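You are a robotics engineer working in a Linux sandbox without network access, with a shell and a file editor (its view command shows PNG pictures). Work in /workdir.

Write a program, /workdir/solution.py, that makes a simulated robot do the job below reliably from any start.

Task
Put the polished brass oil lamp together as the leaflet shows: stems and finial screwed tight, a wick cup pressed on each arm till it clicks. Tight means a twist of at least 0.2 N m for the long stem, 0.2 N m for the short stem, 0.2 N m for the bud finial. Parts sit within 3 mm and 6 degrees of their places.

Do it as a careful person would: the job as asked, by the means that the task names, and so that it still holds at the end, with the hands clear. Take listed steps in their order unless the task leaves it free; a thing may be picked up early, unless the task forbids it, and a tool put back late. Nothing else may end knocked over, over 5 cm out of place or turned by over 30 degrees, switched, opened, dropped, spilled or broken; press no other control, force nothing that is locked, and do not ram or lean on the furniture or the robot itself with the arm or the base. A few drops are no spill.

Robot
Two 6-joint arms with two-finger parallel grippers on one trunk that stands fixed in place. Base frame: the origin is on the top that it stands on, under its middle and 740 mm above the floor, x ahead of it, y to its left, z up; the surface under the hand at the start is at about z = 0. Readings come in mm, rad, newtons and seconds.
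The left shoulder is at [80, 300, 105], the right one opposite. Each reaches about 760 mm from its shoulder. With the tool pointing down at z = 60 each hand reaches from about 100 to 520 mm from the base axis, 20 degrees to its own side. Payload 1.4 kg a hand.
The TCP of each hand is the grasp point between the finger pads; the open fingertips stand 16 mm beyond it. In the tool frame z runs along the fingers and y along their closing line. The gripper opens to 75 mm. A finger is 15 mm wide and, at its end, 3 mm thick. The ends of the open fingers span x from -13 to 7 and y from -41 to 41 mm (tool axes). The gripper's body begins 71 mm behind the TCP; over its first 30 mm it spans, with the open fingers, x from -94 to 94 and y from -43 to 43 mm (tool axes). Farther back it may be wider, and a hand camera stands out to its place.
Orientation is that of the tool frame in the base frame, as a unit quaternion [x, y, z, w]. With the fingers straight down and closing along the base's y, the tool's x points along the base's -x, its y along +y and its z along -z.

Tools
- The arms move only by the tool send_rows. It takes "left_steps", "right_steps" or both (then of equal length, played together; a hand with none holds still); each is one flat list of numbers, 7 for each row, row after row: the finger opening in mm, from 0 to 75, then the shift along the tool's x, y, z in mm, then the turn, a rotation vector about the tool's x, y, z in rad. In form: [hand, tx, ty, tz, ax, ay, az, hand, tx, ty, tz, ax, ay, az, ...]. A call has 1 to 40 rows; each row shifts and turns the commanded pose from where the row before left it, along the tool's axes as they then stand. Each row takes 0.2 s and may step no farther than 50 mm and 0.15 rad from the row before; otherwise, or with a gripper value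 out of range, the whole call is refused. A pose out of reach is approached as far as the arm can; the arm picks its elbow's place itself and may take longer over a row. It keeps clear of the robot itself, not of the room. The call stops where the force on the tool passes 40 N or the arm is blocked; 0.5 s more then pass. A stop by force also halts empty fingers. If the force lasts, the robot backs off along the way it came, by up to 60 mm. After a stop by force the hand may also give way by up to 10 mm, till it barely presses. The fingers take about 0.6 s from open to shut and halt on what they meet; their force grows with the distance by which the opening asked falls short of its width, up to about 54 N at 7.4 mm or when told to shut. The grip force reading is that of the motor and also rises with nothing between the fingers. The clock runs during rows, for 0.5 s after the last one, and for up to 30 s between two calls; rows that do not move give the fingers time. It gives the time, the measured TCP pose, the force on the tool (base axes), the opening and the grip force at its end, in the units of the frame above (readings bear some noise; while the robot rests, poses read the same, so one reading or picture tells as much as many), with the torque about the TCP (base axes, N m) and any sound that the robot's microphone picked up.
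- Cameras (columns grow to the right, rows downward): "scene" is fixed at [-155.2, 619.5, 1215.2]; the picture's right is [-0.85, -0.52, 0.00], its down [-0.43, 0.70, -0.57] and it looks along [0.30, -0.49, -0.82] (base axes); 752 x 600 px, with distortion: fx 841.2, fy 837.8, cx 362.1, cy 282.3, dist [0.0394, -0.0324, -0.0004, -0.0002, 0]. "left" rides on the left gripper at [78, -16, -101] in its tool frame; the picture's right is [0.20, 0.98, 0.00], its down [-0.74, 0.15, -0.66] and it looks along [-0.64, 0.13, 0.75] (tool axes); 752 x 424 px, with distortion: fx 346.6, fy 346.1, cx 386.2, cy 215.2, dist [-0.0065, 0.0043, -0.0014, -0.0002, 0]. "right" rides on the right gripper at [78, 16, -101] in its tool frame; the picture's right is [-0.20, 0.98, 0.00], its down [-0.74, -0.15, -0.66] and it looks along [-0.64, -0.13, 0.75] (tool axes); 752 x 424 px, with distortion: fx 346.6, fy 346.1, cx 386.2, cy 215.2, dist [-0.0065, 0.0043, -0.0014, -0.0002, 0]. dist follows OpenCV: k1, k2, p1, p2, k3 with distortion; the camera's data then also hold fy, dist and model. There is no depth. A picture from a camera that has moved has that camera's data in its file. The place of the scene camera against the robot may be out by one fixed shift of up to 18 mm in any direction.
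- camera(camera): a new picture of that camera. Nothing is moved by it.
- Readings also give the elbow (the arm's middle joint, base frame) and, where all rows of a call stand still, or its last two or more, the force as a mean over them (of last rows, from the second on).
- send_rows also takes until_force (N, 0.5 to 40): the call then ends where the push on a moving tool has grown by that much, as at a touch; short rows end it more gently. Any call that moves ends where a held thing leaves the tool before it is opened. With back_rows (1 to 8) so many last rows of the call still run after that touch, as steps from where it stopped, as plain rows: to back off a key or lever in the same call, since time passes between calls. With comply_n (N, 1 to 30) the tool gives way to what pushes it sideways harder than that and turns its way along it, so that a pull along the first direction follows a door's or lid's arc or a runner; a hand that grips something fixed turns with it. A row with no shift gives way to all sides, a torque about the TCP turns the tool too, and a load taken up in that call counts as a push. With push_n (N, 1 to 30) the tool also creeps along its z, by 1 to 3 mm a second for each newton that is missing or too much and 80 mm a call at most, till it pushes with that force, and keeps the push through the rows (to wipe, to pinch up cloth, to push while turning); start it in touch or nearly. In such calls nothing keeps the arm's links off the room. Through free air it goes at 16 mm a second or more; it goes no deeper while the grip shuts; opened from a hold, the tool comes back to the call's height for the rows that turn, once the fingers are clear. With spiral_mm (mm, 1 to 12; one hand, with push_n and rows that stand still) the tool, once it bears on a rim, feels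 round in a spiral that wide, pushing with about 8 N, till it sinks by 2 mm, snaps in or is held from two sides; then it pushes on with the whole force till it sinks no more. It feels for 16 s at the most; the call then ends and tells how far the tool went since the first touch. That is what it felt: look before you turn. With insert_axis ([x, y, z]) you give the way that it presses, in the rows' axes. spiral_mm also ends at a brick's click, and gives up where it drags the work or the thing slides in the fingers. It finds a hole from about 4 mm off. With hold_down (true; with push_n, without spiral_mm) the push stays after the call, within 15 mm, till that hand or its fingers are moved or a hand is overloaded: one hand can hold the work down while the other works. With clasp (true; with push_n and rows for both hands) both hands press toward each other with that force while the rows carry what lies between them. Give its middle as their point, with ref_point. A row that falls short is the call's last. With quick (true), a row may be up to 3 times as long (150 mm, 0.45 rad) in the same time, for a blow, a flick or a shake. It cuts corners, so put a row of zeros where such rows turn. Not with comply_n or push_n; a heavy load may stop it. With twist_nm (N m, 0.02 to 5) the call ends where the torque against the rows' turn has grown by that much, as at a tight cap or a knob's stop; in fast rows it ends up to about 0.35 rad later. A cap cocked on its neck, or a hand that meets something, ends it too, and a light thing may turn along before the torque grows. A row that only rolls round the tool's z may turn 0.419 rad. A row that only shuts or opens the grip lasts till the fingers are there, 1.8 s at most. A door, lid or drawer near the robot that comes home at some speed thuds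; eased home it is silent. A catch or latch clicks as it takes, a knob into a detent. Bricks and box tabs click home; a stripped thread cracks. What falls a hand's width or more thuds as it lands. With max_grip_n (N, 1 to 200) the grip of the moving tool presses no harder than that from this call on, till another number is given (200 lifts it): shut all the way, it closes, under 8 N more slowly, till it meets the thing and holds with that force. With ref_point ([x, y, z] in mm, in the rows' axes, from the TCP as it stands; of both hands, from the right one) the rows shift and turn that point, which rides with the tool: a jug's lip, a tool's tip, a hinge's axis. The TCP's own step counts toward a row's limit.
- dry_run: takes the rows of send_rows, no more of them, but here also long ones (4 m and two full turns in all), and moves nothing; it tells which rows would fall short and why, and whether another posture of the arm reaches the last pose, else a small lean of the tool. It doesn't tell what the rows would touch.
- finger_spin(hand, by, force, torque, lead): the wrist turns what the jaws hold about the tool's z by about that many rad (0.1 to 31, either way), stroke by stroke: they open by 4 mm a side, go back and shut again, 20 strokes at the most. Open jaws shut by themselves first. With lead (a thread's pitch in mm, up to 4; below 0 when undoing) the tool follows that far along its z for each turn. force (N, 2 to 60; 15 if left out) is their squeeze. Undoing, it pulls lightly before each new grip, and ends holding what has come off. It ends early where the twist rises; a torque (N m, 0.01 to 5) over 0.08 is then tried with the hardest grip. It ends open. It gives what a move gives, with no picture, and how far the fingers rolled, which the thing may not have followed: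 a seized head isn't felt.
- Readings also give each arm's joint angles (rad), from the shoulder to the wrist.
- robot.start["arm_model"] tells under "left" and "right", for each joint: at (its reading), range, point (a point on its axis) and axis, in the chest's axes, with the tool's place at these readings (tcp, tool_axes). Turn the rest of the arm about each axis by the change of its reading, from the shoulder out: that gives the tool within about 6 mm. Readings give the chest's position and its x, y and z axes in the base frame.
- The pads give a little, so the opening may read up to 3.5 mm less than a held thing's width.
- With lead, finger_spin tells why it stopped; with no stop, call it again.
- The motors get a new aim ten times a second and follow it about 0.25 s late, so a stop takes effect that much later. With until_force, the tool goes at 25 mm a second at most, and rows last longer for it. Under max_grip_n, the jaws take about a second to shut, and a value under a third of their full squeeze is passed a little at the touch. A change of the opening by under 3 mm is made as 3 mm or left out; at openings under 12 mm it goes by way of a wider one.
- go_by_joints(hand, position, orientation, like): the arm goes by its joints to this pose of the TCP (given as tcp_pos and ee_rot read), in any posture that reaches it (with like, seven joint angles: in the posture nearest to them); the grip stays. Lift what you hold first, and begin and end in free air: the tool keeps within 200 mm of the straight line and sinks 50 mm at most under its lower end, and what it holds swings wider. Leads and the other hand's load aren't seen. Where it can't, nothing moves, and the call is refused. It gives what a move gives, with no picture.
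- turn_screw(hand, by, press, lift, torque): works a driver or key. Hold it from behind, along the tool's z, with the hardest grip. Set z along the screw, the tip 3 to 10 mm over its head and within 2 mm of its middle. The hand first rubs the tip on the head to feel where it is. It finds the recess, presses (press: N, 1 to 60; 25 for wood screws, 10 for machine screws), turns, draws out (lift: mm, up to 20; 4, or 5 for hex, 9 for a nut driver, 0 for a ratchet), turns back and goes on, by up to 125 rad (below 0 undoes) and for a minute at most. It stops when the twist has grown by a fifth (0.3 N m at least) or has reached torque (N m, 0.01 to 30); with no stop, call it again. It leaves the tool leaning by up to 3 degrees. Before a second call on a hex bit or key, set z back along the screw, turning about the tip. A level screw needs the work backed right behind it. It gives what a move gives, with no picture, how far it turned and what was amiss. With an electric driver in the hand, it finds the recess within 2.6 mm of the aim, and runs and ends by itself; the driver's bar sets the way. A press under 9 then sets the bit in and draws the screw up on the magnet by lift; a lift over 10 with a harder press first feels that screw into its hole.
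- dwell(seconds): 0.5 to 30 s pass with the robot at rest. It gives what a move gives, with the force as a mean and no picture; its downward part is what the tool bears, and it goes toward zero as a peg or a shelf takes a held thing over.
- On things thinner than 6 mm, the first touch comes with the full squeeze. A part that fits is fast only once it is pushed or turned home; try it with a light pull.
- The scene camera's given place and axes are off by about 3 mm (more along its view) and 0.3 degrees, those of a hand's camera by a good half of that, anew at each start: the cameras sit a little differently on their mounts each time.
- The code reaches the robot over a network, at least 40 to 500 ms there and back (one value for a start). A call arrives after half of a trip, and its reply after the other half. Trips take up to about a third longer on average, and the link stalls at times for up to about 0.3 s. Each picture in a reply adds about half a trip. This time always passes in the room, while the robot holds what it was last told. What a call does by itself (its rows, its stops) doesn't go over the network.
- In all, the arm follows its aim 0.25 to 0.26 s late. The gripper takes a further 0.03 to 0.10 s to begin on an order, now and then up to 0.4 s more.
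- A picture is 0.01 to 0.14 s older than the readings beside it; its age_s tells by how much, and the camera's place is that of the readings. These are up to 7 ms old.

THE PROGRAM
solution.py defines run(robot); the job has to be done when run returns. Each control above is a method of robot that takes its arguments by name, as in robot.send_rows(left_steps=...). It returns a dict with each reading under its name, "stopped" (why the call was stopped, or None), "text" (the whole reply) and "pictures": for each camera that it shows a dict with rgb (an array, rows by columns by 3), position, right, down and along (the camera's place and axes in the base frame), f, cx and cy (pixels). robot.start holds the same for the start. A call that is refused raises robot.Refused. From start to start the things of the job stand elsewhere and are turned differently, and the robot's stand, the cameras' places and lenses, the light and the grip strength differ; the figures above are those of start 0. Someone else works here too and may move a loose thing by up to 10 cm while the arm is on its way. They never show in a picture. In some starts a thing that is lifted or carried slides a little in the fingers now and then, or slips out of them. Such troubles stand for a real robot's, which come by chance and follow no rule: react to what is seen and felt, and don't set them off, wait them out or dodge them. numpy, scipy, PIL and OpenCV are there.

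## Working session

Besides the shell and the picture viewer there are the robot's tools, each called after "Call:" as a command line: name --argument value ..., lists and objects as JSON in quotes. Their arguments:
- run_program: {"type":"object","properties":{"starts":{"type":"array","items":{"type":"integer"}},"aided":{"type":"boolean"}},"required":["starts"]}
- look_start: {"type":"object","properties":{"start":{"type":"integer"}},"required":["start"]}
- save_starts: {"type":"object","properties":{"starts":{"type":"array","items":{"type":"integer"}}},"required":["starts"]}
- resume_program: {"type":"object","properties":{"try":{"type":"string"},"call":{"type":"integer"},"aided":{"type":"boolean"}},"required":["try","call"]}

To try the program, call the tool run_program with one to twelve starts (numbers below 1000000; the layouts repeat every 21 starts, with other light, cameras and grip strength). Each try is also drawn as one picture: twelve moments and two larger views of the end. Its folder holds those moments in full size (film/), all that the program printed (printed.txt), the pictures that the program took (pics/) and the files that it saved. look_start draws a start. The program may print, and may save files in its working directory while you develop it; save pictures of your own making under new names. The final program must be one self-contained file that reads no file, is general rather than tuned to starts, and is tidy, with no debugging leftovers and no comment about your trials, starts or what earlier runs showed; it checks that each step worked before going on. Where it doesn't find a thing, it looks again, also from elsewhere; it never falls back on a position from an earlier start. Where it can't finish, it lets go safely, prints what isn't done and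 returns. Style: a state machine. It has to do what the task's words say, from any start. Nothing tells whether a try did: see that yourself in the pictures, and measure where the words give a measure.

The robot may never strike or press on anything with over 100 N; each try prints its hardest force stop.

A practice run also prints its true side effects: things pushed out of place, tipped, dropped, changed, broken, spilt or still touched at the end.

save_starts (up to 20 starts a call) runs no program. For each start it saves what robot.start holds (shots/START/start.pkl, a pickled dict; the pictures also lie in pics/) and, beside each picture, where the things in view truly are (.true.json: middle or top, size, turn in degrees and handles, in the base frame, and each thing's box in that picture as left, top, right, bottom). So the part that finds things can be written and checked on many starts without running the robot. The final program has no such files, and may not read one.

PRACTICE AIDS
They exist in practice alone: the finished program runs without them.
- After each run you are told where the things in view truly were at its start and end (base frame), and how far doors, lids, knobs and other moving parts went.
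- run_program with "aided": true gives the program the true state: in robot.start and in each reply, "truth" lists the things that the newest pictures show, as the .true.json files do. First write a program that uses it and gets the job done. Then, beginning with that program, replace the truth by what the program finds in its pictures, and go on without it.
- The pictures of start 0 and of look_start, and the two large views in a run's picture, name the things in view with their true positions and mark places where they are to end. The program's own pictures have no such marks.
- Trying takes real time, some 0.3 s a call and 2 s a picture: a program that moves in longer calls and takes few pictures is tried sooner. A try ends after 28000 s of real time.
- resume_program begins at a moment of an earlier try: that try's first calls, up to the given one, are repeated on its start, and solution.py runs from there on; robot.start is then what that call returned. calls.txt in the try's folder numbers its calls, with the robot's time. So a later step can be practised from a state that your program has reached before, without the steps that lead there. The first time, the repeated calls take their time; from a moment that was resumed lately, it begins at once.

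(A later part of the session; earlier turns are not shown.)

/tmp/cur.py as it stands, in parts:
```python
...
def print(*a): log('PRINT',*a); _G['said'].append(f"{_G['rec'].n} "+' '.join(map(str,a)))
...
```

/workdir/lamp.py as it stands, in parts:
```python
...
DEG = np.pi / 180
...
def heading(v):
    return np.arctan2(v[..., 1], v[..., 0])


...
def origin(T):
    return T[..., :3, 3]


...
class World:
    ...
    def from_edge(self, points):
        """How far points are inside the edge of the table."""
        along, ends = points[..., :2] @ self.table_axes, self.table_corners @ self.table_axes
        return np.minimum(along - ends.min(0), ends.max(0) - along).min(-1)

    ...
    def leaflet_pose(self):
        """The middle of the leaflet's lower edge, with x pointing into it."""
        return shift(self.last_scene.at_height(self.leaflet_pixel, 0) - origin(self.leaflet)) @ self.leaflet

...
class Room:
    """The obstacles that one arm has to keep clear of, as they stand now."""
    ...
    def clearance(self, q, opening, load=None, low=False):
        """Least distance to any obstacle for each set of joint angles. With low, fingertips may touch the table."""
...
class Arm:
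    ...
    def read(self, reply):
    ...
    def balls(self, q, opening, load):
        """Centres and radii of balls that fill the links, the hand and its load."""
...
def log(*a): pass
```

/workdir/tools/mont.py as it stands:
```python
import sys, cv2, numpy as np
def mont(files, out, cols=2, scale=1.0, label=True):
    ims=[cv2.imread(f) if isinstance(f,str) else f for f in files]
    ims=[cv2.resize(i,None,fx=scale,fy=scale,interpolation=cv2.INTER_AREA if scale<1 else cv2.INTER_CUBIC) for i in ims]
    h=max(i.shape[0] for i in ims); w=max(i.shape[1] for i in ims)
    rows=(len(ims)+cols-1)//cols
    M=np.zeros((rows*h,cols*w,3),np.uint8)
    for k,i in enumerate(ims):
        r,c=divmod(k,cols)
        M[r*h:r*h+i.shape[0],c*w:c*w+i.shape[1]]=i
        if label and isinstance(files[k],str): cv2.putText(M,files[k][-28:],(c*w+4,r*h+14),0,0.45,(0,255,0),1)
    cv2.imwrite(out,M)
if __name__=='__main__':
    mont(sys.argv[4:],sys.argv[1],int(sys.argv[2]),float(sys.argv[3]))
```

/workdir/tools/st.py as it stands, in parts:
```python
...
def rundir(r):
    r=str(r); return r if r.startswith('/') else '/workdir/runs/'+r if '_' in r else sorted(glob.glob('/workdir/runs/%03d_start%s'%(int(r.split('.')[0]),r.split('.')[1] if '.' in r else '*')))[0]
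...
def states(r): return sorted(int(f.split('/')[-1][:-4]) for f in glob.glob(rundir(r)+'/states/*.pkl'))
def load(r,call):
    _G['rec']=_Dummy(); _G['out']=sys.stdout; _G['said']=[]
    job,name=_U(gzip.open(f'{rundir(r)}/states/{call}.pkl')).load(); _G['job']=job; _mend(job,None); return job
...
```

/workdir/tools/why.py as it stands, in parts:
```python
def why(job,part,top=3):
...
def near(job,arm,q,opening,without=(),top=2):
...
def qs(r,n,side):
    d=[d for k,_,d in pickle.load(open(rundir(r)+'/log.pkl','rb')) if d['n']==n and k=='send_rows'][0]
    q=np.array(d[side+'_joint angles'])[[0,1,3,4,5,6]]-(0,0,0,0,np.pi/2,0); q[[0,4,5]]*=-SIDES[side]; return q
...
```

```bash
cd /workdir && sed -n 1,430p src/h_job.py
```

```text
# --------------------------------------------------------------------------------------------------------- job

ORDER = ["dish", "large", "long", "ring", "small", "short", "star", "finial"] + ["cup"] * 5
# Heights on the lamp of each part's underside and of the tip of the rod that it goes on.
STACK = {"dish": (34.4, 91), "large": (54.5, 91), "long": (82.4, 91), "ring": (132.4, 185.3), "small": (156.3, 185.3),
         "short": (176.3, 185.3), "star": (214.3, 245.3), "finial": (236, 245.3)}
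LAMP_CYLINDERS = [(60, 0, 45), (20, 45, 290), (87, 132, 168), (43, 214, 228)]
SITE = np.array([270.0, 0, 0])          # where both arms reach all of the lamp
# Twists in N m. The stems get more than the finial, or tightening that would turn them on, and the star with them.
SNUG, TIGHT = 0.15, 0.3
TWISTS = {"long": [0.45], "short": [0.6, 0.6], "finial": [0.38]}
CARRIED_ON = {"ring": 13 * DEG, "star": 2.3 * DEG}        # how far tightening what comes above turns these parts
STAR_FLATS = 12                         # on the star's hub; fingers that close on it turn it onto the nearest
THREAD = 1.25                           # mm for a turn
HARDEST_PUSH = 32                       # N
MOST_FAILURES, MOST_STEPS = 18, 120     # for one part


class Job:
    """The state machine. Each state is a method that returns the next state."""

    def __init__(self, robot):
        self.robot, self.world = robot, World(robot)
        self.arms = left, right = [Arm(robot, self.world, side) for side in SIDES]
        left.other, right.other = right, left
        self.rng = np.random.default_rng(0)
        self.todo = [KINDS[name] for name in ORDER]
        self.arm, self.part, self.seat = left, None, None
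        self.site = None                # where the foot is to stand; None once it is there
        self.steps, self.failures = Counter(), Counter()
        self.inspected, self.cleared = [], []
        self.corrections = 0            # how often the part has been gripped again on the lamp
        self.last_grip = 0.0            # the direction in which the fingers were closed on it
        self.twists = dict(TWISTS)
        self.bumped = False             # whether the last trouble may have shifted the lamp

    def run(self):
        state = self.survey
        while state:
            state = self.step(state)

    @property
    def stage(self):
        return len(self.todo), self.site is None

    def step(self, state):
        """Runs one state. Too much trouble or too many states for one part lead to the end."""
        stage = self.stage
        self.steps[stage] += 1
        try:
            following = state()
        except (Trouble, self.robot.Refused) as trouble:
            print(f"{state.__name__}: {trouble}")
            self.failures[stage] += 1
            self.bumped = isinstance(trouble, Blocked)
            following = None if state == self.finish else self.recover
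        hopeless = self.failures[stage] >= MOST_FAILURES or self.steps[stage] >= MOST_STEPS
        return self.finish if following and hopeless else following

    # ---- looking

    def free_rooms(self):
        """The obstacles for each empty hand once the other arm is parked."""
        return [Room(arm, alone=True) for arm in self.arms if not arm.load]

    def view(self, rooms, point, distance=250, elevation=32 * DEG, beyond=12 * DEG, variety=0.0):
        """Looks at a point with the hand that can do so best."""
        options = [(cost + variety * self.rng.random(), room.arm, tool)
                   for room in rooms for cost, tool in zip(*view_poses(room, point, distance, elevation, beyond))]
        for cost, arm, tool in sorted(options, key=lambda option: option[0])[:3]:
            if np.isfinite(cost):
                try:
                    if not rooms[0].other:
                        arm.other.park()
                    arm.travel(tool)
                except NoWay:
                    continue
                if not arm.load:
                    arm.grip(75)
                return self.world.look(arm.side)
        return []

    def overlook(self):
        """Looks at the whole table with both arms out of the way."""
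        for arm in self.arms:
            arm.park()
        self.world.look("scene")

    def inspect(self, point):
        """Takes a near look at a place on the table, each time from somewhere else."""
        before = self.inspections(point)
        self.inspected.append(point)
        beyond = (-14 if before % 3 == 2 else 12) * DEG
        self.view(self.free_rooms(), point, 230 if before else 250, beyond=beyond, variety=3.0 * bool(before))

    def inspections(self, point):
        return sum(norm(point - other) < 40 for other in self.inspected)

    def clear_doubts(self):
        """Inspects all brass that has not been recognised for certain."""
        for _ in range(30):
            doubts = [place for place in self.world.doubts() if self.inspections(place) < 3]
            if not doubts:
                break
            last = self.inspected[-1] if self.inspected else 600 * Y
            self.inspect(min(doubts, key=lambda place: norm(place - last)))

    def search(self, found):
        """Looks all over the table until something is found. If that isn't enough, heaps are pushed apart and
        views from farther off have to do."""
        world = self.world
        for sweeps, strictness in ((2 * bool(world.dropped), 1.0), (4, 0.7), (4, 0.55)):
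            self.overlook()
            world.strictness = strictness
            places = np.stack(grid(np.arange(-120, 800, 50), np.arange(-900, 901, 50), [10]), -1).astype(float)
            reach = distances(places[:, :2], STAND[3:, :2]).min(1)
            x, y, _ = apply(inverse(world.leaflet_pose()), places).T
            world.unseen = places[(reach < 720) & (distances(places[:, :2], STAND[:, :2]).min(1) > 75)
                                  & ((x < -15) | (np.abs(y) > LEAFLET_WIDTH / 2)) & (world.from_edge(places) > 0)]
            self.inspected = self.inspected[-1:]
            self.clear_doubts()
            for _ in range(sweeps):
                if world.foot and world.doubts() and not found():
                    self.sweep(self.rng.choice(world.doubts()), 65)
            while len(world.unseen) and not found():
                last = self.inspected[-1] if self.inspected else SITE
                nearest = np.argmin(norm(world.unseen - last) + norm(world.unseen - SITE))
                place, world.unseen = world.unseen[nearest], np.delete(world.unseen, nearest, 0)
                self.inspect(place)
                self.clear_doubts()
            world.unseen, world.strictness = world.unseen[:0], 1.0
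            if found():
                return
            for part in world.loose():
                part.sure, part.detail = False, 0.0
        self.failures[self.stage] += MOST_FAILURES
        raise Trouble("a part is nowhere to be seen")

    def watch(self, point, elevation=20 * DEG, variety=0.0):
        """Brings the free hand to where it sees a point of the lamp."""
        return self.view([Room(self.arm.other)], point, 250, elevation, 0.0, variety + 0.3 * self.failures[self.stage])

    def look_with_both(self):
        return self.world.look(self.arm.other.side) + self.world.look(self.arm.side)

    def find_lamp(self, doubt):
        """Looks where the lamp stands after it may have been shifted by about that much."""
        world = self.world
        for attempt in range(4):
            self.shaken(doubt)
            world.look("scene")
            middle = origin(world.foot.pose) + world.lamp()[-1].centre * (0, 0, 0.4)
            if world.foot in self.view(self.free_rooms(), middle, 330, variety=attempt):
                return
        raise Trouble("the lamp is not to be seen")

    def star_twist(self):
        """Looks from above how far the points of the star are turned anticlockwise from the arms of the ring."""
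        (ring,), (star,) = map(self.world.lamp, ("ring", "star"))

        def twist():
            return wrap(heading((inverse(ring.local) @ star.local)[:3, 0]), FIFTH)

        for attempt in range(4):
            before = twist()
            self.shaken(1.0)
            star.loosen_turn(0.15)
            seen = self.view(self.free_rooms(), star.centre, 215, 42 * DEG, variety=0.7 * attempt)
            log("twist", star in seen, ring in seen, twist() / DEG, _yaws())  # DEV
            if star in seen and ring in seen and abs(twist() - before) < 1.2 * DEG:
                break
        return twist()

    # ---- getting ready

    def survey(self):
        world = self.world
        world.look("scene")
        world.find_leaflet()
        for arm in self.arms:
            world.take_picture(arm.side)
            swing = arm.goal[0]
            arm.swing_to(backward(shift(300 * towards(swing) + 200 * Z) @ attitude(swing, 25 * DEG)))
        for widest in (75, 25):
            for arm in self.arms:
                postures = np.array([arm.resting(outward * DEG) for outward in range(widest, 24, -10)])
                arm.swing_to(postures[np.argmax(np.minimum(Room(arm).clearance(postures, arm.opening), 25))])
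            world.look("scene")
            world.find_leaflet()
        return self.take_stock

    def take_stock(self):
        """Calibrates both arms on the parts. If one of them is moved meanwhile, that has to be done again."""
        world = self.world
        if not world.foot:
            self.search(lambda: world.foot)
        for arm in self.arms[::-1]:
            for variety in (0, 2, 4):
                rooms, place = [Room(arm, alone=True)], origin(world.foot.pose)
                if world.missed or world.foot in self.view(rooms, place, 330, 38 * DEG, variety=variety):
                    break
        if not world.missed:
            self.clear_doubts()
        self.overlook()
        if not world.missed or self.steps[self.stage] > 5:
            return self.choose_site
        world.start_afresh()
        self.inspected = []
        world.look("scene")
        return self.take_stock

    def choose_site(self):
        start = origin(self.world.foot.pose) * (1, 1, 0)
        sites = SITE + np.stack(grid(np.arange(-30, 21, 10), np.arange(-40, 41, 10), [0]), -1)
        self.site = min(sites, key=lambda site: 60 * len(self.in_the_way(start, site)) + norm(site - SITE))
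        return self.make_room

    def in_the_way(self, start, end):
        def blocks(part):
            balls = part_balls(part.kind)
            centres = apply(part.pose, balls[:, :3])
            gaps = np.minimum(segment_distance(centres, start, end), norm(centres - end) - 22) - balls[:, 3]
            return gaps.min() < 90

        return list(filter(blocks, self.world.loose()))

    def lane(self):
        here = origin(self.world.foot.pose) * (1, 1, 0)
        return [here, here if self.site is None else self.site]

    def hemmed_in(self, part):
        """Whether the half-built lamp would make a part hard to grip when its turn comes."""
        early = ORDER.index(part.kind.name) <= ORDER.index("ring")
        if early or part in self.cleared or norm(part.centre - self.site) > 230:
            return False
        lamp = [(*self.site[:2], *size) for size in LAMP_CYLINDERS]
        rooms = [Room(arm, [part], alone=True, extra=lamp) for arm in self.arms]
        return all(grasp.cost > 3.2 for room in rooms for grasp in grasps(room, part.kind, part.pose))

    def make_room(self):
        """Takes away what lies between the foot and its site, and what lies too near to that."""
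        self.world.look("scene")
        self.clear_doubts()
        start, end = self.lane()
        there = norm(end - start) < 12
        parts = list(filter(self.hemmed_in, self.world.loose())) if there else self.in_the_way(start, end)
        if parts:
            self.part = parts[self.failures[self.stage] % len(parts)]
            self.cleared.append(self.part)
            return self.pick
        if not there:
            return self.slide_foot
        self.site = None
        return self.choose

    def slide_foot(self):
        world, foot = self.world, self.world.foot
        start, end = self.lane()
        height, opening = GRIPS["foot"].standing * Z, 40
        places = np.linspace(start, end, 3 + int(norm(end - start) / 8)) + height
        options = []
        for arm in self.arms:
            bearings = heading(places - origin(arm.hand.parent.pose))
            for aside, pitch in itertools.product((-0.4, 0, 0.4), (25, 35, 45)):
                turns = attitude(bearings + aside, np.full(len(places), pitch * DEG))
                stages = np.concatenate([shift(places) @ turns, (shift(places + 75 * Z) @ turns)[[0, -1]]])
                options.append((strain(Room(arm, [foot], alone=True), stages[None], opening, 3)[0], arm, turns))
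        cost, arm, turns = min(options, key=lambda option: option[0])
        if not np.isfinite(cost):
            raise Trouble("the foot cannot be brought within reach of both arms")
        self.arm = arm
        arm.other.park()
        arm.opening = 75
        arm.travel(shift(places[0] + 75 * Z) @ turns[0])
        for above in (50, 0):
            seen = foot in world.look(arm.side)
            if above and not seen or norm(self.lane()[0] - start) > 20:
                self.find_lamp(30)
                raise Trouble("the foot is not where it was seen")
            arm.opening = opening
            arm.line(shift(origin(foot.pose) + height + above * Z) @ turns[0])
        arm.settle(2)
        arm.grip(0)
        arm.push = 5 * unit(end - start)
        try:
            arm.through(shift(places) @ turns)
            while (end - origin(arm.hand.pose)) @ unit(end - start) > 5 and norm(arm.push) < 12:
                log("drag", origin(arm.hand.pose) - end, arm.force)  # DEV
                arm.push += 1.5 * unit(end - start)
                arm.send([arm.goal])
        finally:
            arm.relax()
            foot.put(None, shift(origin(arm.hand.pose) * (1, 1, 0)), resting_sigma(foot.local, 6, 0.01))
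            arm.grip(opening)
        arm.lift(65)
        self.find_lamp(0)
        return self.make_room

    # ---- fetching

    def choose(self):
        """Settles on the next part."""
        world = self.world
        if self.site is not None:
            return self.make_room
        if not self.todo:
            return self.look_over

        def candidates():
            return [part for part in world.loose(self.todo[0]) if part.sure]

        if not candidates():
            self.search(candidates)
        parts = sorted(candidates(), key=lambda part: norm(part.centre - world.foot.centre) + 500 * tilt_of(part.pose))
        self.part = parts[self.failures[self.stage] // 5 % len(parts)]
        return self.pick

    def seats(self, kind):
        """Where on the lamp a part may go."""
        foot, rings = self.world.foot, self.world.lamp("ring")
        if kind.name == "cup" and rings:
            pegs = spin("z", np.arange(5) * FIFTH) @ shift([ARM_LENGTH, 0, 13.8])
            return [Seat(rings[0], peg, 7.0) for peg in pegs
                    if all(norm(origin(peg) - origin(cup.local)) > 30 for cup in self.world.lamp("cup"))]
        bottom, tip = STACK[kind.name]
        yaw = heading(rings[0].local[:3, 0]) if rings else np.pi + heading(foot.centre) / 2 - heading(foot.pose[:3, 0])
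        yaw += CARRIED_ON.get(kind.name, 0)
        return [Seat(foot, shift(bottom * Z) @ spin("z", yaw), tip - bottom)]

    def due(self, kind):
        return self.site is None and kind in self.todo[:1]

    def fitting_costs(self, kind):
        usual = {(arm, pitch): 0.0 for arm in self.arms for pitch in PITCHES if abs(pitch - GRIPS[kind.name].pitch) < 8}
        return self.due(kind) and fitting_costs(self.arms, kind, self.seats(kind)) or usual

    def plan_grasp(self, part):
        """The best grasp, if there is one, and whether the part is to be fitted with it."""
        world, kind = self.world, part.kind
        for least in (1.0, -2.5):
            found = [grasp for arm in self.arms
                     for grasp in grasps(Room(arm, [part], alone=True), kind, part.pose, None, least)]
            if found or not self.failures[self.stage]:
                break
        costs = self.fitting_costs(kind)
        direct = direct_grasps(found, costs) if self.due(kind) else []
        if direct and direct[0].cost < 6:
            return direct[0], True
        best, plan = (direct[0].cost, (direct[0], True)) if direct else (np.inf, (None, False))
        for tried, grasp in enumerate(sorted(found, key=lambda grasp: grasp.cost)):
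            if best < grasp.cost + 0.4 * tried:
                break
            cost = grasp.cost + best_put_down(world, grasp.arm, part, grasp.hold, self.lane(), costs)[0]
            if cost < best:
                best, plan = cost, (grasp, False)
        log("indirect", best, [d.cost for d in direct[:1]])  # DEV
        return plan

    def make_way(self):
        """Takes a fresh look at a part that cannot be gripped. If that doesn't help, a neighbour is taken away."""
        world, part = self.world, self.part
        print(f"the {part.kind.title} cannot be gripped where it lies")
        self.failures[self.stage] += 1
        self.inspect(part.centre)
        if part in world.parts and not self.plan_grasp(part)[0]:
            away = {other: norm(other.centre - part.centre) for other in world.loose()}
            for other in sorted(away, key=lambda other: away[other] + 60 * self.cleared.count(other)):
                if away[other] < 220 and self.plan_grasp(other)[0]:
                    self.part = other
                    self.cleared.append(other)
                    return self.pick
        return self.choose

    def shift_part(self):
        """Slides a part that has given trouble again and again to another place."""
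        self.failures[self.stage] += 1
        self.sweep(self.part.centre, self.part.kind.size / 2)
        return self.choose

    def sweep(self, place, radius):
        """Slides what lies at a place slowly toward free ground, if a hand can do so, and looks at it again."""
        world = self.world
        heap = [part for part in world.loose() if norm(part.centre - place) < radius + 25]
        world.leads = [lead for lead in world.leads if norm(lead - place) > radius + 50]
        spots = free_spots(world, heap, radius, self.lane())[0]
        plan = min((best_sweep(Room(arm, heap, alone=True), place, radius, spots, pull)
                    for arm in self.arms for pull in {False, radius < 30}), key=lambda plan: plan.cost)
        log("sweep", place, radius, plan.cost, plan.arm.side, plan.pull, origin(plan.tools[1]), plan.end, plan.tools[0][:3, 2] * 10)  # DEV
        if not np.isfinite(plan.cost):
            return
        arm = self.arm = plan.arm
        arm.other.park()
        arm.opening = plan.opening
        arm.travel(plan.tools[0])
        arm.settle(2.5)
        for part in heap:
            world.forget(part)
        try:
            arm.line(plan.tools[1], step=5)
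            if plan.pull:
                arm.settle(1.5, tries=3)
                arm.grip(0)
            arm.line(plan.tools[-2], step=5)
            arm.grip(plan.opening)
            arm.line(plan.tools[-1], step=5)
            arm.park()
        finally:
            world.leads += [place, plan.end]
            self.inspected = []
        self.find_lamp(15)
        self.clear_doubts()

    def pick(self):
        world, part, kind = self.world, self.part, self.part.kind
        if self.failures[self.stage] % 4 == 3:
            return self.shift_part
        grasp, direct = self.plan_grasp(part)
        if not grasp:
            return self.make_way
        log("grasp", kind.name, part.centre, grasp.arm.side, grasp.pitch, grasp.cost, direct, "lean", (part.pose @ inverse(grasp.hold))[2, 1] / DEG)  # DEV
        arm = self.arm = grasp.arm
        self.seat, planned = None, part.pose

        def tool(share):
            return backed_off(part.pose @ inverse(grasp.hold), share)

        def still_there():
            seen = part in world.look(arm.side)
            return part in world.parts and norm(origin(part.pose) - origin(planned)) < 20, seen
```

```bash
cd /workdir && sed -n 431,842p src/h_job.py
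```

```text
        arm.other.park()
        arm.opening = 75 if Room(arm).clearance(arm.solve(tool(1))[None], 75)[0] > 10 else grasp.opening
        arm.travel(tool(1))
        there, seen = still_there()
        if there:
            arm.opening = grasp.opening
            arm.line(tool(0.7))
            arm.settle(2.5)
            there, seen_again = still_there()
        if not there or not (seen or seen_again):
            if part in world.parts:
                part.sure, part.detail = False, 0.0
            world.bad_poses.append(arm.aim)
            raise Trouble(f"the {kind.title} is not where it was seen")
        arm.line(tool(0), step=6)
        if arm.settle(1.2, tries=3) and still_there()[0]:
            arm.line(tool(0))
            if arm.settle(1.2, tries=4):
                self.take_hold()
                arm.line(backed_off(arm.aim))
                world.look(arm.side)
                return self.fit if direct else self.put_down
        world.bad_poses.append(arm.aim)
        raise Trouble(f"the fingers did not get round the {kind.title}")

    def close_on(self, part):
        arm = self.arm
        arm.grip(0)
        if abs(arm.width - GRIPS[part.kind.name].width) > 4:
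            self.world.bad_poses.append(arm.aim)
            raise Trouble(f"the fingers did not close on the {part.kind.title} as they should")

    def take_hold(self):
        arm, part = self.arm, self.part
        self.close_on(part)
        part.put(arm.hand, squared(inverse(arm.hand.pose) @ part.pose, part.kind), [1.5, 0.6, 1.5, 0.02, 0.05, 0.02])
        part.loosen_turn(0.08)
        arm.carry(part)

    def put_down(self):
        world, arm, part, kind = self.world, self.arm, self.part, self.part.kind
        pose = best_put_down(world, arm, part, part.local, self.lane(), self.fitting_costs(kind))[1]
        if pose is None:
            raise Trouble(f"there is no place to put the {kind.title} down")
        log("put down", origin(pose))  # DEV
        self.seat = None
        arm.other.park()
        arm.travel(backed_off(pose @ inverse(squared(part.local, kind))))
        self.allow_for_sliding()
        world.look(arm.side)
        arm.settle(3)
        arm.line(shift(-3 * Z) @ pose @ inverse(squared(part.local, kind)), step=6)
        self.let_go(None, laid(part.pose, rest_of(kind, pose)), resting_sigma(pose, 4, 0.1))
        arm.line(backed_off(arm.aim))
        world.look(arm.side)
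        return self.choose

    def allow_for_sliding(self):
        self.part.loosen([2, 0, 2, 0, 0.04, 0])

    def let_go(self, parent, local, sigma):
        self.part.put(parent, local, sigma)
        self.arm.carry(None)
        self.arm.relax()
        self.arm.grip(open_width(self.part.kind, bool(parent)))

    # ---- fitting

    def tool_over_seat(self, height):
        return shift(height * Z) @ self.seat.pose @ inverse(self.part.local)

    def off_seat(self):
        return origin(self.part.pose) - origin(self.seat.pose)

    def fit(self):
        """Brings the held part over its seat and lowers it onto the rod or peg."""
        arm, part, kind = self.arm, self.part, self.part.kind
        room, ways = fitting_room(arm, kind), 90 if kind.round else 5
        cost, self.seat = min((best_fitting(room, kind, part.local, seat, ways) for seat in self.seats(kind)),
                              key=lambda fitting: fitting[0])
        log("fit cost", cost)  # DEV
        if not np.isfinite(cost):
            raise Trouble(f"the {kind.title} cannot be fitted as it is held")
        depth = self.seat.depth
        arm.other.park()
        arm.travel(self.seat.standoff @ self.tool_over_seat(0))
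        self.watch(origin(self.seat.pose) + depth * Z)
        arm.heard, self.corrections = "", 0
        for attempt in range(4):
            if attempt:
                self.watch(origin(self.seat.pose) + depth * Z, 25 * DEG, 4.0)
                part.loosen([5, 1, 5, 0, 0, 0])
            self.align(depth + 6)
            sunk = self.enter(depth)
            if kind.screwed:
                self.turn_by(-FIRST_TURN)
            elif sunk:
                return self.press if kind.name == "cup" else self.lower
            if not self.withdraw():
                return self.screw if kind.screwed else self.step_back
        raise Trouble(f"the {kind.title} does not go on")

    def align(self, height):
        for attempt in range(6):
            if attempt == 0 or not seen:
                self.allow_for_sliding()
                self.shaken(3.0 * attempt)
            found = self.look_with_both()
            seen = self.part in found and any(part in found for part in self.world.lamp())
            off = self.off_seat() - height * Z
            log("align", seen, off, tilt_of(self.part.pose) / DEG)  # DEV
            if seen and attempt and norm(off[:2]) < 0.8 and abs(off[2]) < 3:
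                return
            if seen:
                self.arm.line(self.tool_over_seat(height), step=5)
                self.arm.settle(0.7, point=origin(self.part.local))
            else:
                self.watch(self.part.centre, variety=3.0)
        if not seen:
            self.arm.lift(25)
            self.find_lamp(30)
            raise Trouble(f"the {self.part.kind.title} and the lamp are not both in sight")

    def enter(self, depth):
        """Lowers the part over the tip, and feels round for the hole if it rests on the tip."""
        arm = self.arm
        arm.line(self.tool_over_seat(depth - 9), step=2)
        for radius in (3, 5, None):
            off = self.off_seat()
            log("enter", off - depth * Z)  # DEV
            if off[2] < depth - 3.5 and norm(off[:2]) < 6:
                return True
            if radius:
                share = np.arange(1, 25) / 24
                arm.through(shift(radius * np.sin(np.pi * share)[:, None] * towards(25 * share)) @ arm.aim)
                self.world.foot.loosen([0.5, 0.5, 0, 0, 0, 0])
        return False

    def withdraw(self):
        """Takes the held part off the lamp if it follows a light pull. If it has caught, it is left there."""
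        part, seat = self.part, self.seat
        if self.arm.yields_to(5 if part.kind.screwed else 3.5):
            self.arm.line(self.tool_over_seat(seat.depth + 15), step=6)
            return True
        self.leave_on_lamp(1.5)
        return False

    def leave_on_lamp(self, doubt):
        seat = self.seat
        local = shift(max(0, self.off_seat()[2]) * Z) @ seat.local @ spin("z", self.twist_on_seat())
        self.let_go(seat.base, local, [0.5, 0.5, doubt, 0.005, 0.005, 0.04])

    def twist_on_seat(self):
        return heading((inverse(self.seat.pose) @ self.part.pose)[:3, 0])

    def lower(self):
        """Slides a plain part down its rod and leaves it there."""
        arm = self.arm
        arm.line(self.tool_over_seat(-3), step=4)
        for _ in range(2 * (self.part.kind.name == "star")):
            self.part.loosen_turn(0.06)
            self.look_with_both()
            log("star in hand", self.twist_on_seat() / DEG, _yaws())  # DEV
            arm.line(self.tool_over_seat(-3))
        log("lowered", self.off_seat())  # DEV
        self.leave_on_lamp(3.0)
        return self.step_back

    def step_back(self):
        self.arm.lift(self.seat.depth + 15)
        return self.check

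    def turn_by(self, angle, step=0.12, **options):
        """Turns the hand about the lamp's axis."""
        count = 1 + int(abs(angle) / step)
        turns = spin("z", angle * np.arange(1, count + 1) / count)
        return self.arm.through(about(origin(self.seat.pose), turns) @ self.arm.aim, **options)

    def screw(self):
        """Runs a stem or the finial down in quick strokes, tightens it in slow ones and tries it in one more."""
        world, arm, part = self.world, self.arm, self.part
        opening, twists = open_width(part.kind), self.twists[part.kind.name]
        arm.other.park()
        first, last, pitch = best_stroke(Room(arm, [part]), origin(part.pose) + 10 * Z, opening)
        middle = (first + last) / 2
        log("stroke", first / DEG, last / DEG, pitch / DEG)  # DEV

        def tool(yaw, above=0.0):
            return shift(origin(part.pose) + (9 + above) * Z) @ attitude(yaw, pitch)

        def stroke(twist):
            """Turns the part clockwise and lets go. Returns whether it met the twist."""
            slow = twist > SNUG
            sweep = min(first - last, 0.99 if slow else np.pi)
            start = middle + sweep / 2
            self.turn_by(wrap(start - heading(arm.aim[:3, 2])))
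            world.look(arm.side)
            arm.line(tool(start))
            arm.settle(1.2 if slow else 2.0, tries=4 if slow else 2)
            self.close_on(part)
            bias = arm.bias
            met = self.turn_by(-sweep, 0.025 if slow else 0.12, twist_nm=twist)
            turned = wrap(start - heading(arm.hand.pose[:3, 2]))
            log("stroke", twist, met, turned / DEG, arm.torque[2], self.off_seat()[2], arm.reply[arm.side + "_gripper_force"], _yaws())  # DEV
            arm.grip(opening)
            part.local = shift(-THREAD * turned / (2 * np.pi) * Z) @ part.local
            self.shaken(2.0 if met or slow else 0.5)
            world.look(arm.side)
            arm.bias = bias
            arm.line(tool(start - turned, 6))
            return met

        arm.grip(opening)
        if norm(origin(arm.aim) - origin(tool(0))) > 20:
            arm.travel(tool(middle) @ shift(-60 * Z))
            world.look(arm.side)
        arm.line(tool(np.clip(heading(arm.aim[:3, 2]), last, first), 3), step=6)
        for _ in range(int(45 / (first - last)) + 4):
            if not stroke(SNUG):
                continue
            for twist in twists:
                stroke(twist)
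            if stroke(TIGHT):
                part.fast = True
                self.turn_by(wrap(middle - heading(arm.aim[:3, 2])))
                arm.line(arm.aim @ shift(-60 * Z))
                self.watch(part.centre)
                return self.check
        raise Trouble(f"the {part.kind.title} does not get tight")

    def shaken(self, by):
        """Allows for the lamp and its loose parts having moved a little."""
        world = self.world
        keyed = world.lamp("ring") + world.lamp("star")
        world.foot.loosen([by, by, 0, 0, 0, 0.02 * by * bool(keyed)])
        for part in keyed:
            part.loosen_turn(0.015 * by)

    def push_home(self):
        """Pushes down, harder and harder, until there is a click."""
        arm = self.arm
        for force in [*np.linspace(8, HARDEST_PUSH, 7), 12, 0]:
            if "snap" not in arm.heard or force < norm(arm.push):
                arm.push = -force * Z
                arm.send([arm.goal])
                log("press", force, arm.force, origin(arm.hand.pose) - origin(arm.aim), arm.heard)  # DEV

    def press(self):
        """Presses the held cup on its peg and leaves it there."""
        self.arm.line(self.tool_over_seat(0))
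        self.push_home()
        self.leave_on_lamp(2.0)
        return self.step_back

    def press_on_top(self):
        """Presses with the fingertips on a cup that is on its peg but has not clicked."""
        fingertips = shift(self.part.kind.height * Z) @ attitude(0, 30 * DEG) @ shift(-FINGER[0, [0, 2, 1]] * (1, 0, 1))
        self.reach_for_part(inverse(fingertips), 16)
        self.push_home()
        self.arm.relax()
        return self.step_back

    def check(self):
        """Makes sure that the part sits where it belongs."""
        part, kind, seat = self.part, self.part.kind, self.seat
        part.fast |= kind.name == "cup" and "snap" in self.arm.heard
        self.last_grip = heading(self.arm.hand.pose[:3, 1])
        self.shaken(1.0)
        seen = part in self.look_with_both()
        for _ in range(3):
            if not seen:
                part.loosen([0.5, 0.5, 4, 0.02, 0.02, 0.1])
                seen = part in self.watch(part.centre, 28 * DEG, 3.0)
        if not seen:
            self.give_up_part()
            raise Trouble(f"the {kind.title} is not on the lamp")
        height, twist = self.off_seat()[2], 0.0
        if kind.name == "star":
            twist = self.star_twist() - CARRIED_ON["star"]
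            self.seat = seat = self.seats(kind)[0]
        log("check", kind.name, self.off_seat(), twist / DEG, part.fast, _yaws())  # DEV
        if kind.screwed and not part.fast:
            return self.screw
        self.corrections += 1
        if kind.name == "cup" and not part.fast:
            return self.press_on_top if self.corrections < 3 else self.grip_again
        if not part.fast and self.corrections < 4 and height > 2.5 or abs(twist) > (1.2 + 0.3 * self.corrections) * DEG:
            return self.grip_again
        part.put(seat.base, shift(origin(seat.local) - origin(part.local)) @ part.local,
                 [0.3, 0.3, 0.4, 0.003, 0.003, 0.015])
        self.todo.pop(0)
        self.part = self.seat = None
        return self.choose

    def give_up_part(self):
        self.world.dropped.add(self.part.kind)
        self.world.leads.append(self.part.centre * (1, 1, 0) + 10 * Z)
        self.world.forget(self.part)
        self.part = self.seat = None

    def reach_for_part(self, hold, opening):
        """Brings a hand from above to the part on the lamp."""
        world, part, kind = self.world, self.part, self.part.kind
        here = self.seat._replace(local=shift(origin(part.local) - origin(self.seat.local)) @ self.seat.local)
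        ways = {"ring": 5, "star": STAR_FLATS}.get(kind.name, 90)
        (cost, place), arm = min(((best_fitting(fitting_room(arm, kind, [part]), kind, hold, here, ways), arm)
                                  for arm in self.arms), key=lambda way: way[0][0])
        if not np.isfinite(cost):
            raise Trouble(f"the {kind.title} cannot be reached on the lamp")
        self.arm = arm
        arm.other.park()
        arm.opening, arm.heard = opening, ""
        arm.travel(place.standoff @ place.pose @ inverse(hold))
        self.watch(part.centre)
        for above in (20, 6):
            world.look(arm.side)
            arm.line(shift(above * Z) @ place.pose @ inverse(hold), step=6)
            arm.settle(1.0)
        arm.line(place.pose @ inverse(hold), step=3)

    def grip_again(self):
        """Takes hold of a part that is on the lamp but not as it should be."""
        part, kind = self.part, self.part.kind
        aside = heading(self.seat.pose[:3, 0]) - self.last_grip if kind.name == "star" else FIFTH / 2
        self.reach_for_part(holds(kind, GRIPS[kind.name].pitch, kind.usual_rest) @ spin("z", aside), open_width(kind))
        self.take_hold()
        twist = self.twist_on_seat()
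        if kind.name == "star":
            twist -= wrap(twist, FIFTH)
        self.seat = self.seat._replace(local=self.seat.local @ spin("z", twist))
        if kind.name != "cup":
            return self.lower
        if self.withdraw():
            raise Trouble("the wick cup does not click")
        part.fast = True
        return self.step_back

    # ---- ending

    def recover(self):
        """Gets the hand free and clear after trouble."""
        world, arm, part, seat = self.world, self.arm, self.part, self.seat
        over_seat = bool(arm.load and seat) and norm(self.off_seat()[:2]) < 10
        if arm.load and arm.width < 6:
            arm.carry(None)
            if over_seat:
                part.put(seat.base, shift(4 * part.kind.screwed * Z) @ seat.local, [0.5, 0.5, 3, 0.01, 0.01, 0.1])
            else:
                self.give_up_part()
        arm.relax()
        if self.bumped and world.foot:
            self.shaken(12.0)
            world.look("scene")
            self.look_with_both()
        if arm.load and (not over_seat or self.off_seat()[2] > seat.depth + 4 or self.withdraw()):
            return self.put_down
        if arm.opening < 10:
            arm.grip(min(75, max(arm.width + 22, open_width(part.kind) if part else 0)))
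        if self.part in world.loose():
            self.part.loosen([5, 5, 0, 0, 0, 0.1])
        cramped = Room(arm, alone=True).clearance(arm.goal[None], arm.opening)[0] < 12
        if cramped and slack(arm.solve(backed_off(arm.aim))) > 0:
            arm.line(backed_off(arm.aim))
        return self.check if self.part in world.lamp() else self.choose if world.foot else self.take_stock

    def look_over(self):
        """Looks at the finished lamp from both sides and from above. A star that lags is carried on by the finial."""
        world, seen = self.world, []
        self.shaken(2.0)
        for attempt in range(3):
            for arm in self.arms:
                middle = world.foot.centre + 135 * Z
                seen += self.view([Room(arm, alone=True)], middle, 270, 36 * DEG, 0.0, 2.0 * attempt)
            missing = [cup for cup in world.lamp("cup") if cup not in seen]
            if not missing:
                break
        for self.part in missing:
            self.todo.append(self.part.kind)
            self.give_up_part()
        if missing:
            raise Trouble("a wick cup has come off")
        twist = self.star_twist()
        log("over", [part.kind.name for part in world.lamp() if part not in seen], twist / DEG, _yaws())  # DEV
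        if twist > 3.5 * DEG and self.twists["finial"] != self.twists["short"]:
            self.twists["finial"] = self.twists["short"]
            finial = self.part = world.lamp("finial")[0]
            finial.fast, self.seat = False, self.seats(finial.kind)[0]
            self.todo.append(finial.kind)
            return self.screw
        if abs(twist) > 6 * DEG:
            print("Not done: the points of the star dish are out of line with the arms")
        return self.finish

    def finish(self):
        """Puts down what is still held and takes the hands away."""
        if self.todo:
            print("Not done:", ", ".join(kind.title for kind in self.todo))
        for attempt in range(6):
            try:
                if (self.todo or attempt) and self.recover() == self.put_down:
                    self.put_down()
                for arm in (self.arm, self.arm.other):
                    arm.park()
                return
            except (Trouble, self.robot.Refused) as trouble:
                print(f"finish: {trouble}")
        print("Not done: the hands could not be taken away")
        self.arm.grip(min(75, self.arm.width + 15))


def run(robot):
    Job(robot).run()
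```

```bash
cd /workdir && tools/tr 45.47 365 395 | cut -c1-260; echo ...; tools/tr 45.47 678 688 | cut -c1-260; cat tools/why.py
```

```text
 366 look r n=5
 368 look r n=4
 370 look r n=3
 373 look r n=1
 375 look r n=1
 377 look r n=3
 379 look r n=1
 380 REPLY stopped in row 6 (right hand): the arm was blocked None
 381 PRINT choose: stopped in row 6 (right hand): the arm was blocked
 381 STATE recover t=717.6
 383 look s n=12
 384 look r n=1
 385 look l n=1
 385 STATE choose t=
 387 look s n=12
 388 REPLY stopped in row 17 (right hand): the arm was blocked (forearm on something outside) None
 389 PRINT choose: stopped in row 17 (right hand): the arm was blocked (forearm on something outside)
 389 STATE recover t=729.3
 391 look s n=12
 392 look r n=1
 393 look l n=1
 393 STATE choose t=
 395 look s n=12
...
 678 look r n=1
 680 look r n=1
 682 look r n=1
 683 REPLY stopped in row 6 (right hand): the force on the tool passed its limit at 40 N (the readings are from after the stop) None
 684 PRINT choose: stopped in row 6 (right hand): the force on the tool passed its limit at 40 N (the readings are from after the stop)
 684 STATE recover t=1404.5
 686 look s n=12
 687 look r n=1
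 688 look l n=1
 688 STATE choose t=
def why(job,part,top=3):
    kind=part.kind
    poses,pitches,awk=grasp_poses(kind,part.pose,None)
    for arm in job.arms:
        room=Room(arm,[part],alone=True)
        q=arm.solve(approach(poses)); sp=slack(q).min(1); ok=np.flatnonzero(sp>0.04)
        print(arm.side,'poses',len(poses),'reachable',len(ok),'best slack %.2f'%sp.max())
        if len(ok):
            gap=room.clearance(q[ok].reshape(-1,6),open_width(kind)-11,None,True).reshape(len(ok),-1).min(1)
            for i in np.argsort(-gap)[:top]: print('   gap %.1f slack %.2f pitch %d awk %.1f'%(gap[i],sp[ok[i]],pitches[ok[i]],awk[ok[i]]),'z',(poses[ok[i]][:3,2]*10).round())
def listing(job):
    w=job.world
    print([(p.kind.name+('' if p.sure else '?'),*p.centre[:2].round().astype(int).tolist(),round(tilt_of(p.pose)/DEG)) for p in w.loose()],'leads',[l[:2].round().tolist() for l in w.leads],'leaflet',origin(w.leaflet_pose()),round(heading(w.leaflet[:3,0])/DEG),'site',job.site)
def near(job,arm,q,opening,without=(),top=2):
    w=job.world; names=[]; cyl=[]
    for p in w.parts:
        if p not in without and p is not arm.load:
            for c in part_cylinders(p.kind,p.pose): cyl.append(c); names.append(p.kind.name)
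    cyl=np.vstack([cyl,STAND]); names+=['stand%d'%i for i in range(len(STAND))]
    c,r=arm.balls(np.array(q),opening,arm.load)
    across=distances(c[:,:2],cyl[:,:2])-cyl[:,2]; up=np.maximum(cyl[:,3]-c[:,2:],c[:,2:]-cyl[:,4])
    g=np.where((across>0)&(up>0),np.hypot(across,up),np.maximum(across,up))-r[:,None]; g[:UPPER_ARM_BALLS,-len(STAND):]=500
    out=[]
    for j in np.argsort(g.min(0))[:top]:
        i=g[:,j].argmin(); out.append('%s %.0f ball%d %s at %s'%(names[j],g[i,j],i,apply(inverse(arm.pose_at(np.array(q))),c[i]).round(),c[i].round()))
    return ' | '.join(out)
def qs(r,n,side):
    d=[d for k,_,d in pickle.load(open(rundir(r)+'/log.pkl','rb')) if d['n']==n and k=='send_rows'][0]
    q=np.array(d[side+'_joint angles'])[[0,1,3,4,5,6]]-(0,0,0,0,np.pi/2,0); q[[0,4,5]]*=-SIDES[side]; return q
def picture(r,n):
    "job (from the state before, with the readings followed) and the Picture of call n"
    s=max(k for k in states(r) if k<n); job=load(r,s); P=Player(r,s,n+5); W=job.world
    L=[e for e in P.L if e[2]['n']<=n]
    for nm,k,d in L:
        if 'left_tcp_pos' in d:
            for a in job.arms: a.read(d)
    nm,k,d=L[-1]; c=k['camera']
    data=dict(d['pictures'][c],rgb=cv2.imread(P.files[n])[:,:,::-1].copy())
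    return job,Picture(data,W.scene_camera if c=='scene' else W.hands[c].camera,list(W.hands.values()))
```

```bash
cd /workdir && tools/py <<'E'
exec(open('tools/why.py').read())
r='45.47'
print([s for s in states(r) if 300<s<400 or 600<s<700])
L=pickle.load(open(rundir(r)+'/log.pkl','rb'))
for n,s in ((380,381),(388,389),(683,684)):
    job=load(r,s); w=job.world; arm=job.arms[1]
    q=qs(r,n,'right')
    d=[d for k,_,d in L if d['n']==n][0]
    print(n,'q',q.round(2),'tcp',d['right_tcp_pos'],'elbow',d['right_elbow'],'F',d['right_contact_force'])
    print('  ',near(job,arm,q,75))
    c,rr=arm.balls(q,75,None)
    e=w.from_edge(c)-rr
    i=e.argmin(); print('   edge',e.min().round(),'ball',i,c[i].round(),rr[i], 'clear',Room(arm).clearance(q[None],75))
    print('   axes',w.table_axes.round(2).tolist(),(w.table_corners@w.table_axes).min(0).round(),(w.table_corners@w.table_axes).max(0).round())
    print('   leaflet',origin(w.leaflet_pose()).round(),heading(w.leaflet[:3,0])/DEG)
t=[d for k,_,d in L if 'truth' in d][0]['truth']
print(t if isinstance(t,list) else {k:[(x['name'],x.get('middle'),x.get('size'),x.get('turn')) for x in v][:30] for k,v in t.items()})
E
```

```text
[306, 307, 381, 385, 389, 393, 684, 688]
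380 q [-0.3  0.4  1.6  1.  -0.1 -0.6] tcp [393.9, -419.2, 54.9] elbow [173.0, -336.0, 349.9] F [-0.1, -0.1, 0.5]
   ring 54 ball15 [ 3. 40. 13.] at [ 381. -381.   42.] | ring 114 ball27 [ -2.  46. -21.] at [ 380. -374.   76.]
   edge -24.0 ball 14 [ 480. -434.  233.] 42.0 clear [38.5]
   axes [[0.71, 0.71], [-0.71, 0.71]] [-240. -297.] [ 665. 1004.]
   leaflet [570. -37.   0.] -47.5
388 q [-0.4  0.3  1.4  1.3 -0.1 -0.9] tcp [380.8, -442.4, 135.3] elbow [155.9, -337.1, 355.8] F [1.7, 0.5, 2.1]
   ring 116 ball15 [ 3. 40. 13.] at [ 358. -409.  121.] | stand4 158 ball5 [ 104.  199. -239.] at [ 157. -340.  354.]
   edge -24.0 ball 14 [ 459. -455.  312.] 42.0 clear [75.2]
   axes [[0.71, 0.71], [-0.71, 0.71]] [-240. -297.] [ 665. 1004.]
   leaflet [570. -37.   0.] -47.5
683 q [-0.5  0.3  1.7  1.1 -0.1 -1.3] tcp [365.6, -469.3, 65.1] elbow [147.0, -341.9, 358.0] F [-1.2, 0.7, 0.3]
   ring 86 ball21 [-9. 40.  4.] at [ 342. -434.   59.] | ring 143 ball29 [-29.  42. -22.] at [ 351. -420.   87.]
   edge -27.0 ball 14 [ 436. -482.  239.] 42.0 clear [45.1]
   axes [[0.71, 0.71], [-0.71, 0.71]] [-240. -297.] [ 665. 1004.]
   leaflet [570. -36.   0.] -47.5
[{'name': 'lamp foot', 'centre': [298.0, 180.0, 46.0], 'size': [150.0, 150.0, 91.0], 'yaw': 96.0, 'tilt': 0, 'foot_top_z': [0.0, 91.0]}, {'name': 'wide drip dish', 'centre': [497.0, 510.0, 10.0], 'size': [116.0, 116.0, 20.0], 'yaw': -87.0, 'tilt': 0, 'foot_top_z': [0.0, 20.0]}, {'name': 'large bead', 'centre': [430.0, 91.0, 14.0], 'size': [41.0, 39.0, 28.0], 'yaw': 90.0, 'tilt': 0, 'foot_top_z': [0.0, 28.0]}, {'name': 'five-armed ring', 'centre': [300.0, -286.0, 12.0], 'size': [148.0, 142.0, 24.0], 'yaw': 20.0, 'tilt': 0, 'foot_top_z': [0.0, 24.0]}, {'name': 'small bead', 'centre': [644.0, 192.0, 10.0], 'size': [30.0, 29.0, 20.0], 'yaw':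 96.0, 'tilt': 0, 'foot_top_z': [0.0, 20.0]}, {'name': 'small star dish', 'centre': [433.0, 294.0, 11.0], 'size': [80.0, 80.0, 22.0], 'yaw': 125.0, 'tilt': 0, 'foot_top_z': [0.0, 22.0]}, {'name': 'long stem', 'centre': [624.0, 321.0, 14.0], 'size': [30.0, 30.0, 103.0], 'yaw': -86.0, 'tilt': 92, 'foot_top_z': [-2.0, 30.0]}, {'name': 'short stem', 'centre': [454.0, -14.0, 13.0], 'size': [28.0, 28.0, 69.0], 'yaw': -76.0, 'tilt': 92, 'foot_top_z': [-2.0, 28.0]}, {'name': 'bud finial', 'centre': [341.0, -69.0, 13.0], 'size': [28.0, 28.0, 54.0], 'yaw': -167.0, 'tilt': 93, 'foot_top_z': [-2.0, 29.0]}, {'name': 'wick cup', 'centre': [203.0, 51.0, 11.0], 'size': [37.0, 37.0, 22.0], 'yaw': -168.0, 'tilt': 0, 'foot_top_z': [0.0, 22.0]}, {'name': 'wick cup', 'centre': [146.0, -139.0, 11.0], 'size': [37.0, 37.0, 22.0], 'yaw': -66.0, 'tilt': 0, 'foot_top_z': [0.0, 22.0]}, {'name': 'wick cup', 'centre': [366.0, 6.0, 11.0], 'size': [37.0, 37.0, 22.0], 'yaw': -38.0, 'tilt': 0, 'foot_top_z': [0.0, 22.0]}, {'name': 'wick cup', 'centre': [228.0, -61.0, 11.0], 'size': [37.0, 37.0, 22.0], 'yaw': 97.0, 'tilt': 0, 'foot_top_z': [0.0, 22.0]}, {'name': 'wick cup', 'centre': [77.0, -52.0, 11.0], 'size': [37.0, 37.0, 22.0], 'yaw': 46.0, 'tilt': 0, 'foot_top_z': [0.0, 22.0]}, {'name': 'leaflet', 'centre': [634.0, -115.0, 133.0], 'size': [420.0, 193.0, 265.0], 'yaw': -138.0, 'tilt': 0, 'foot_top_z': [0.0, 265.0]}]
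```

```bash
cd /workdir && ls runs/045_start47/pics | sed -n '1,3p'; ls runs/045_start47/pics | wc -l; python tools/st.py 45.47 385 393 688 2>&1 | tail -3
```

```text
000_left.json
000_left.png
000_right.json
948
choose: stopped in row 17 (right hand): the arm was blocked (forearm on something outside); the commanded pose is now the measured one
choose: stopped in row 6 (right hand): the force on the tool passed its limit at 40 N (the readings are from after the stop); the commanded pose is now the measured one
```

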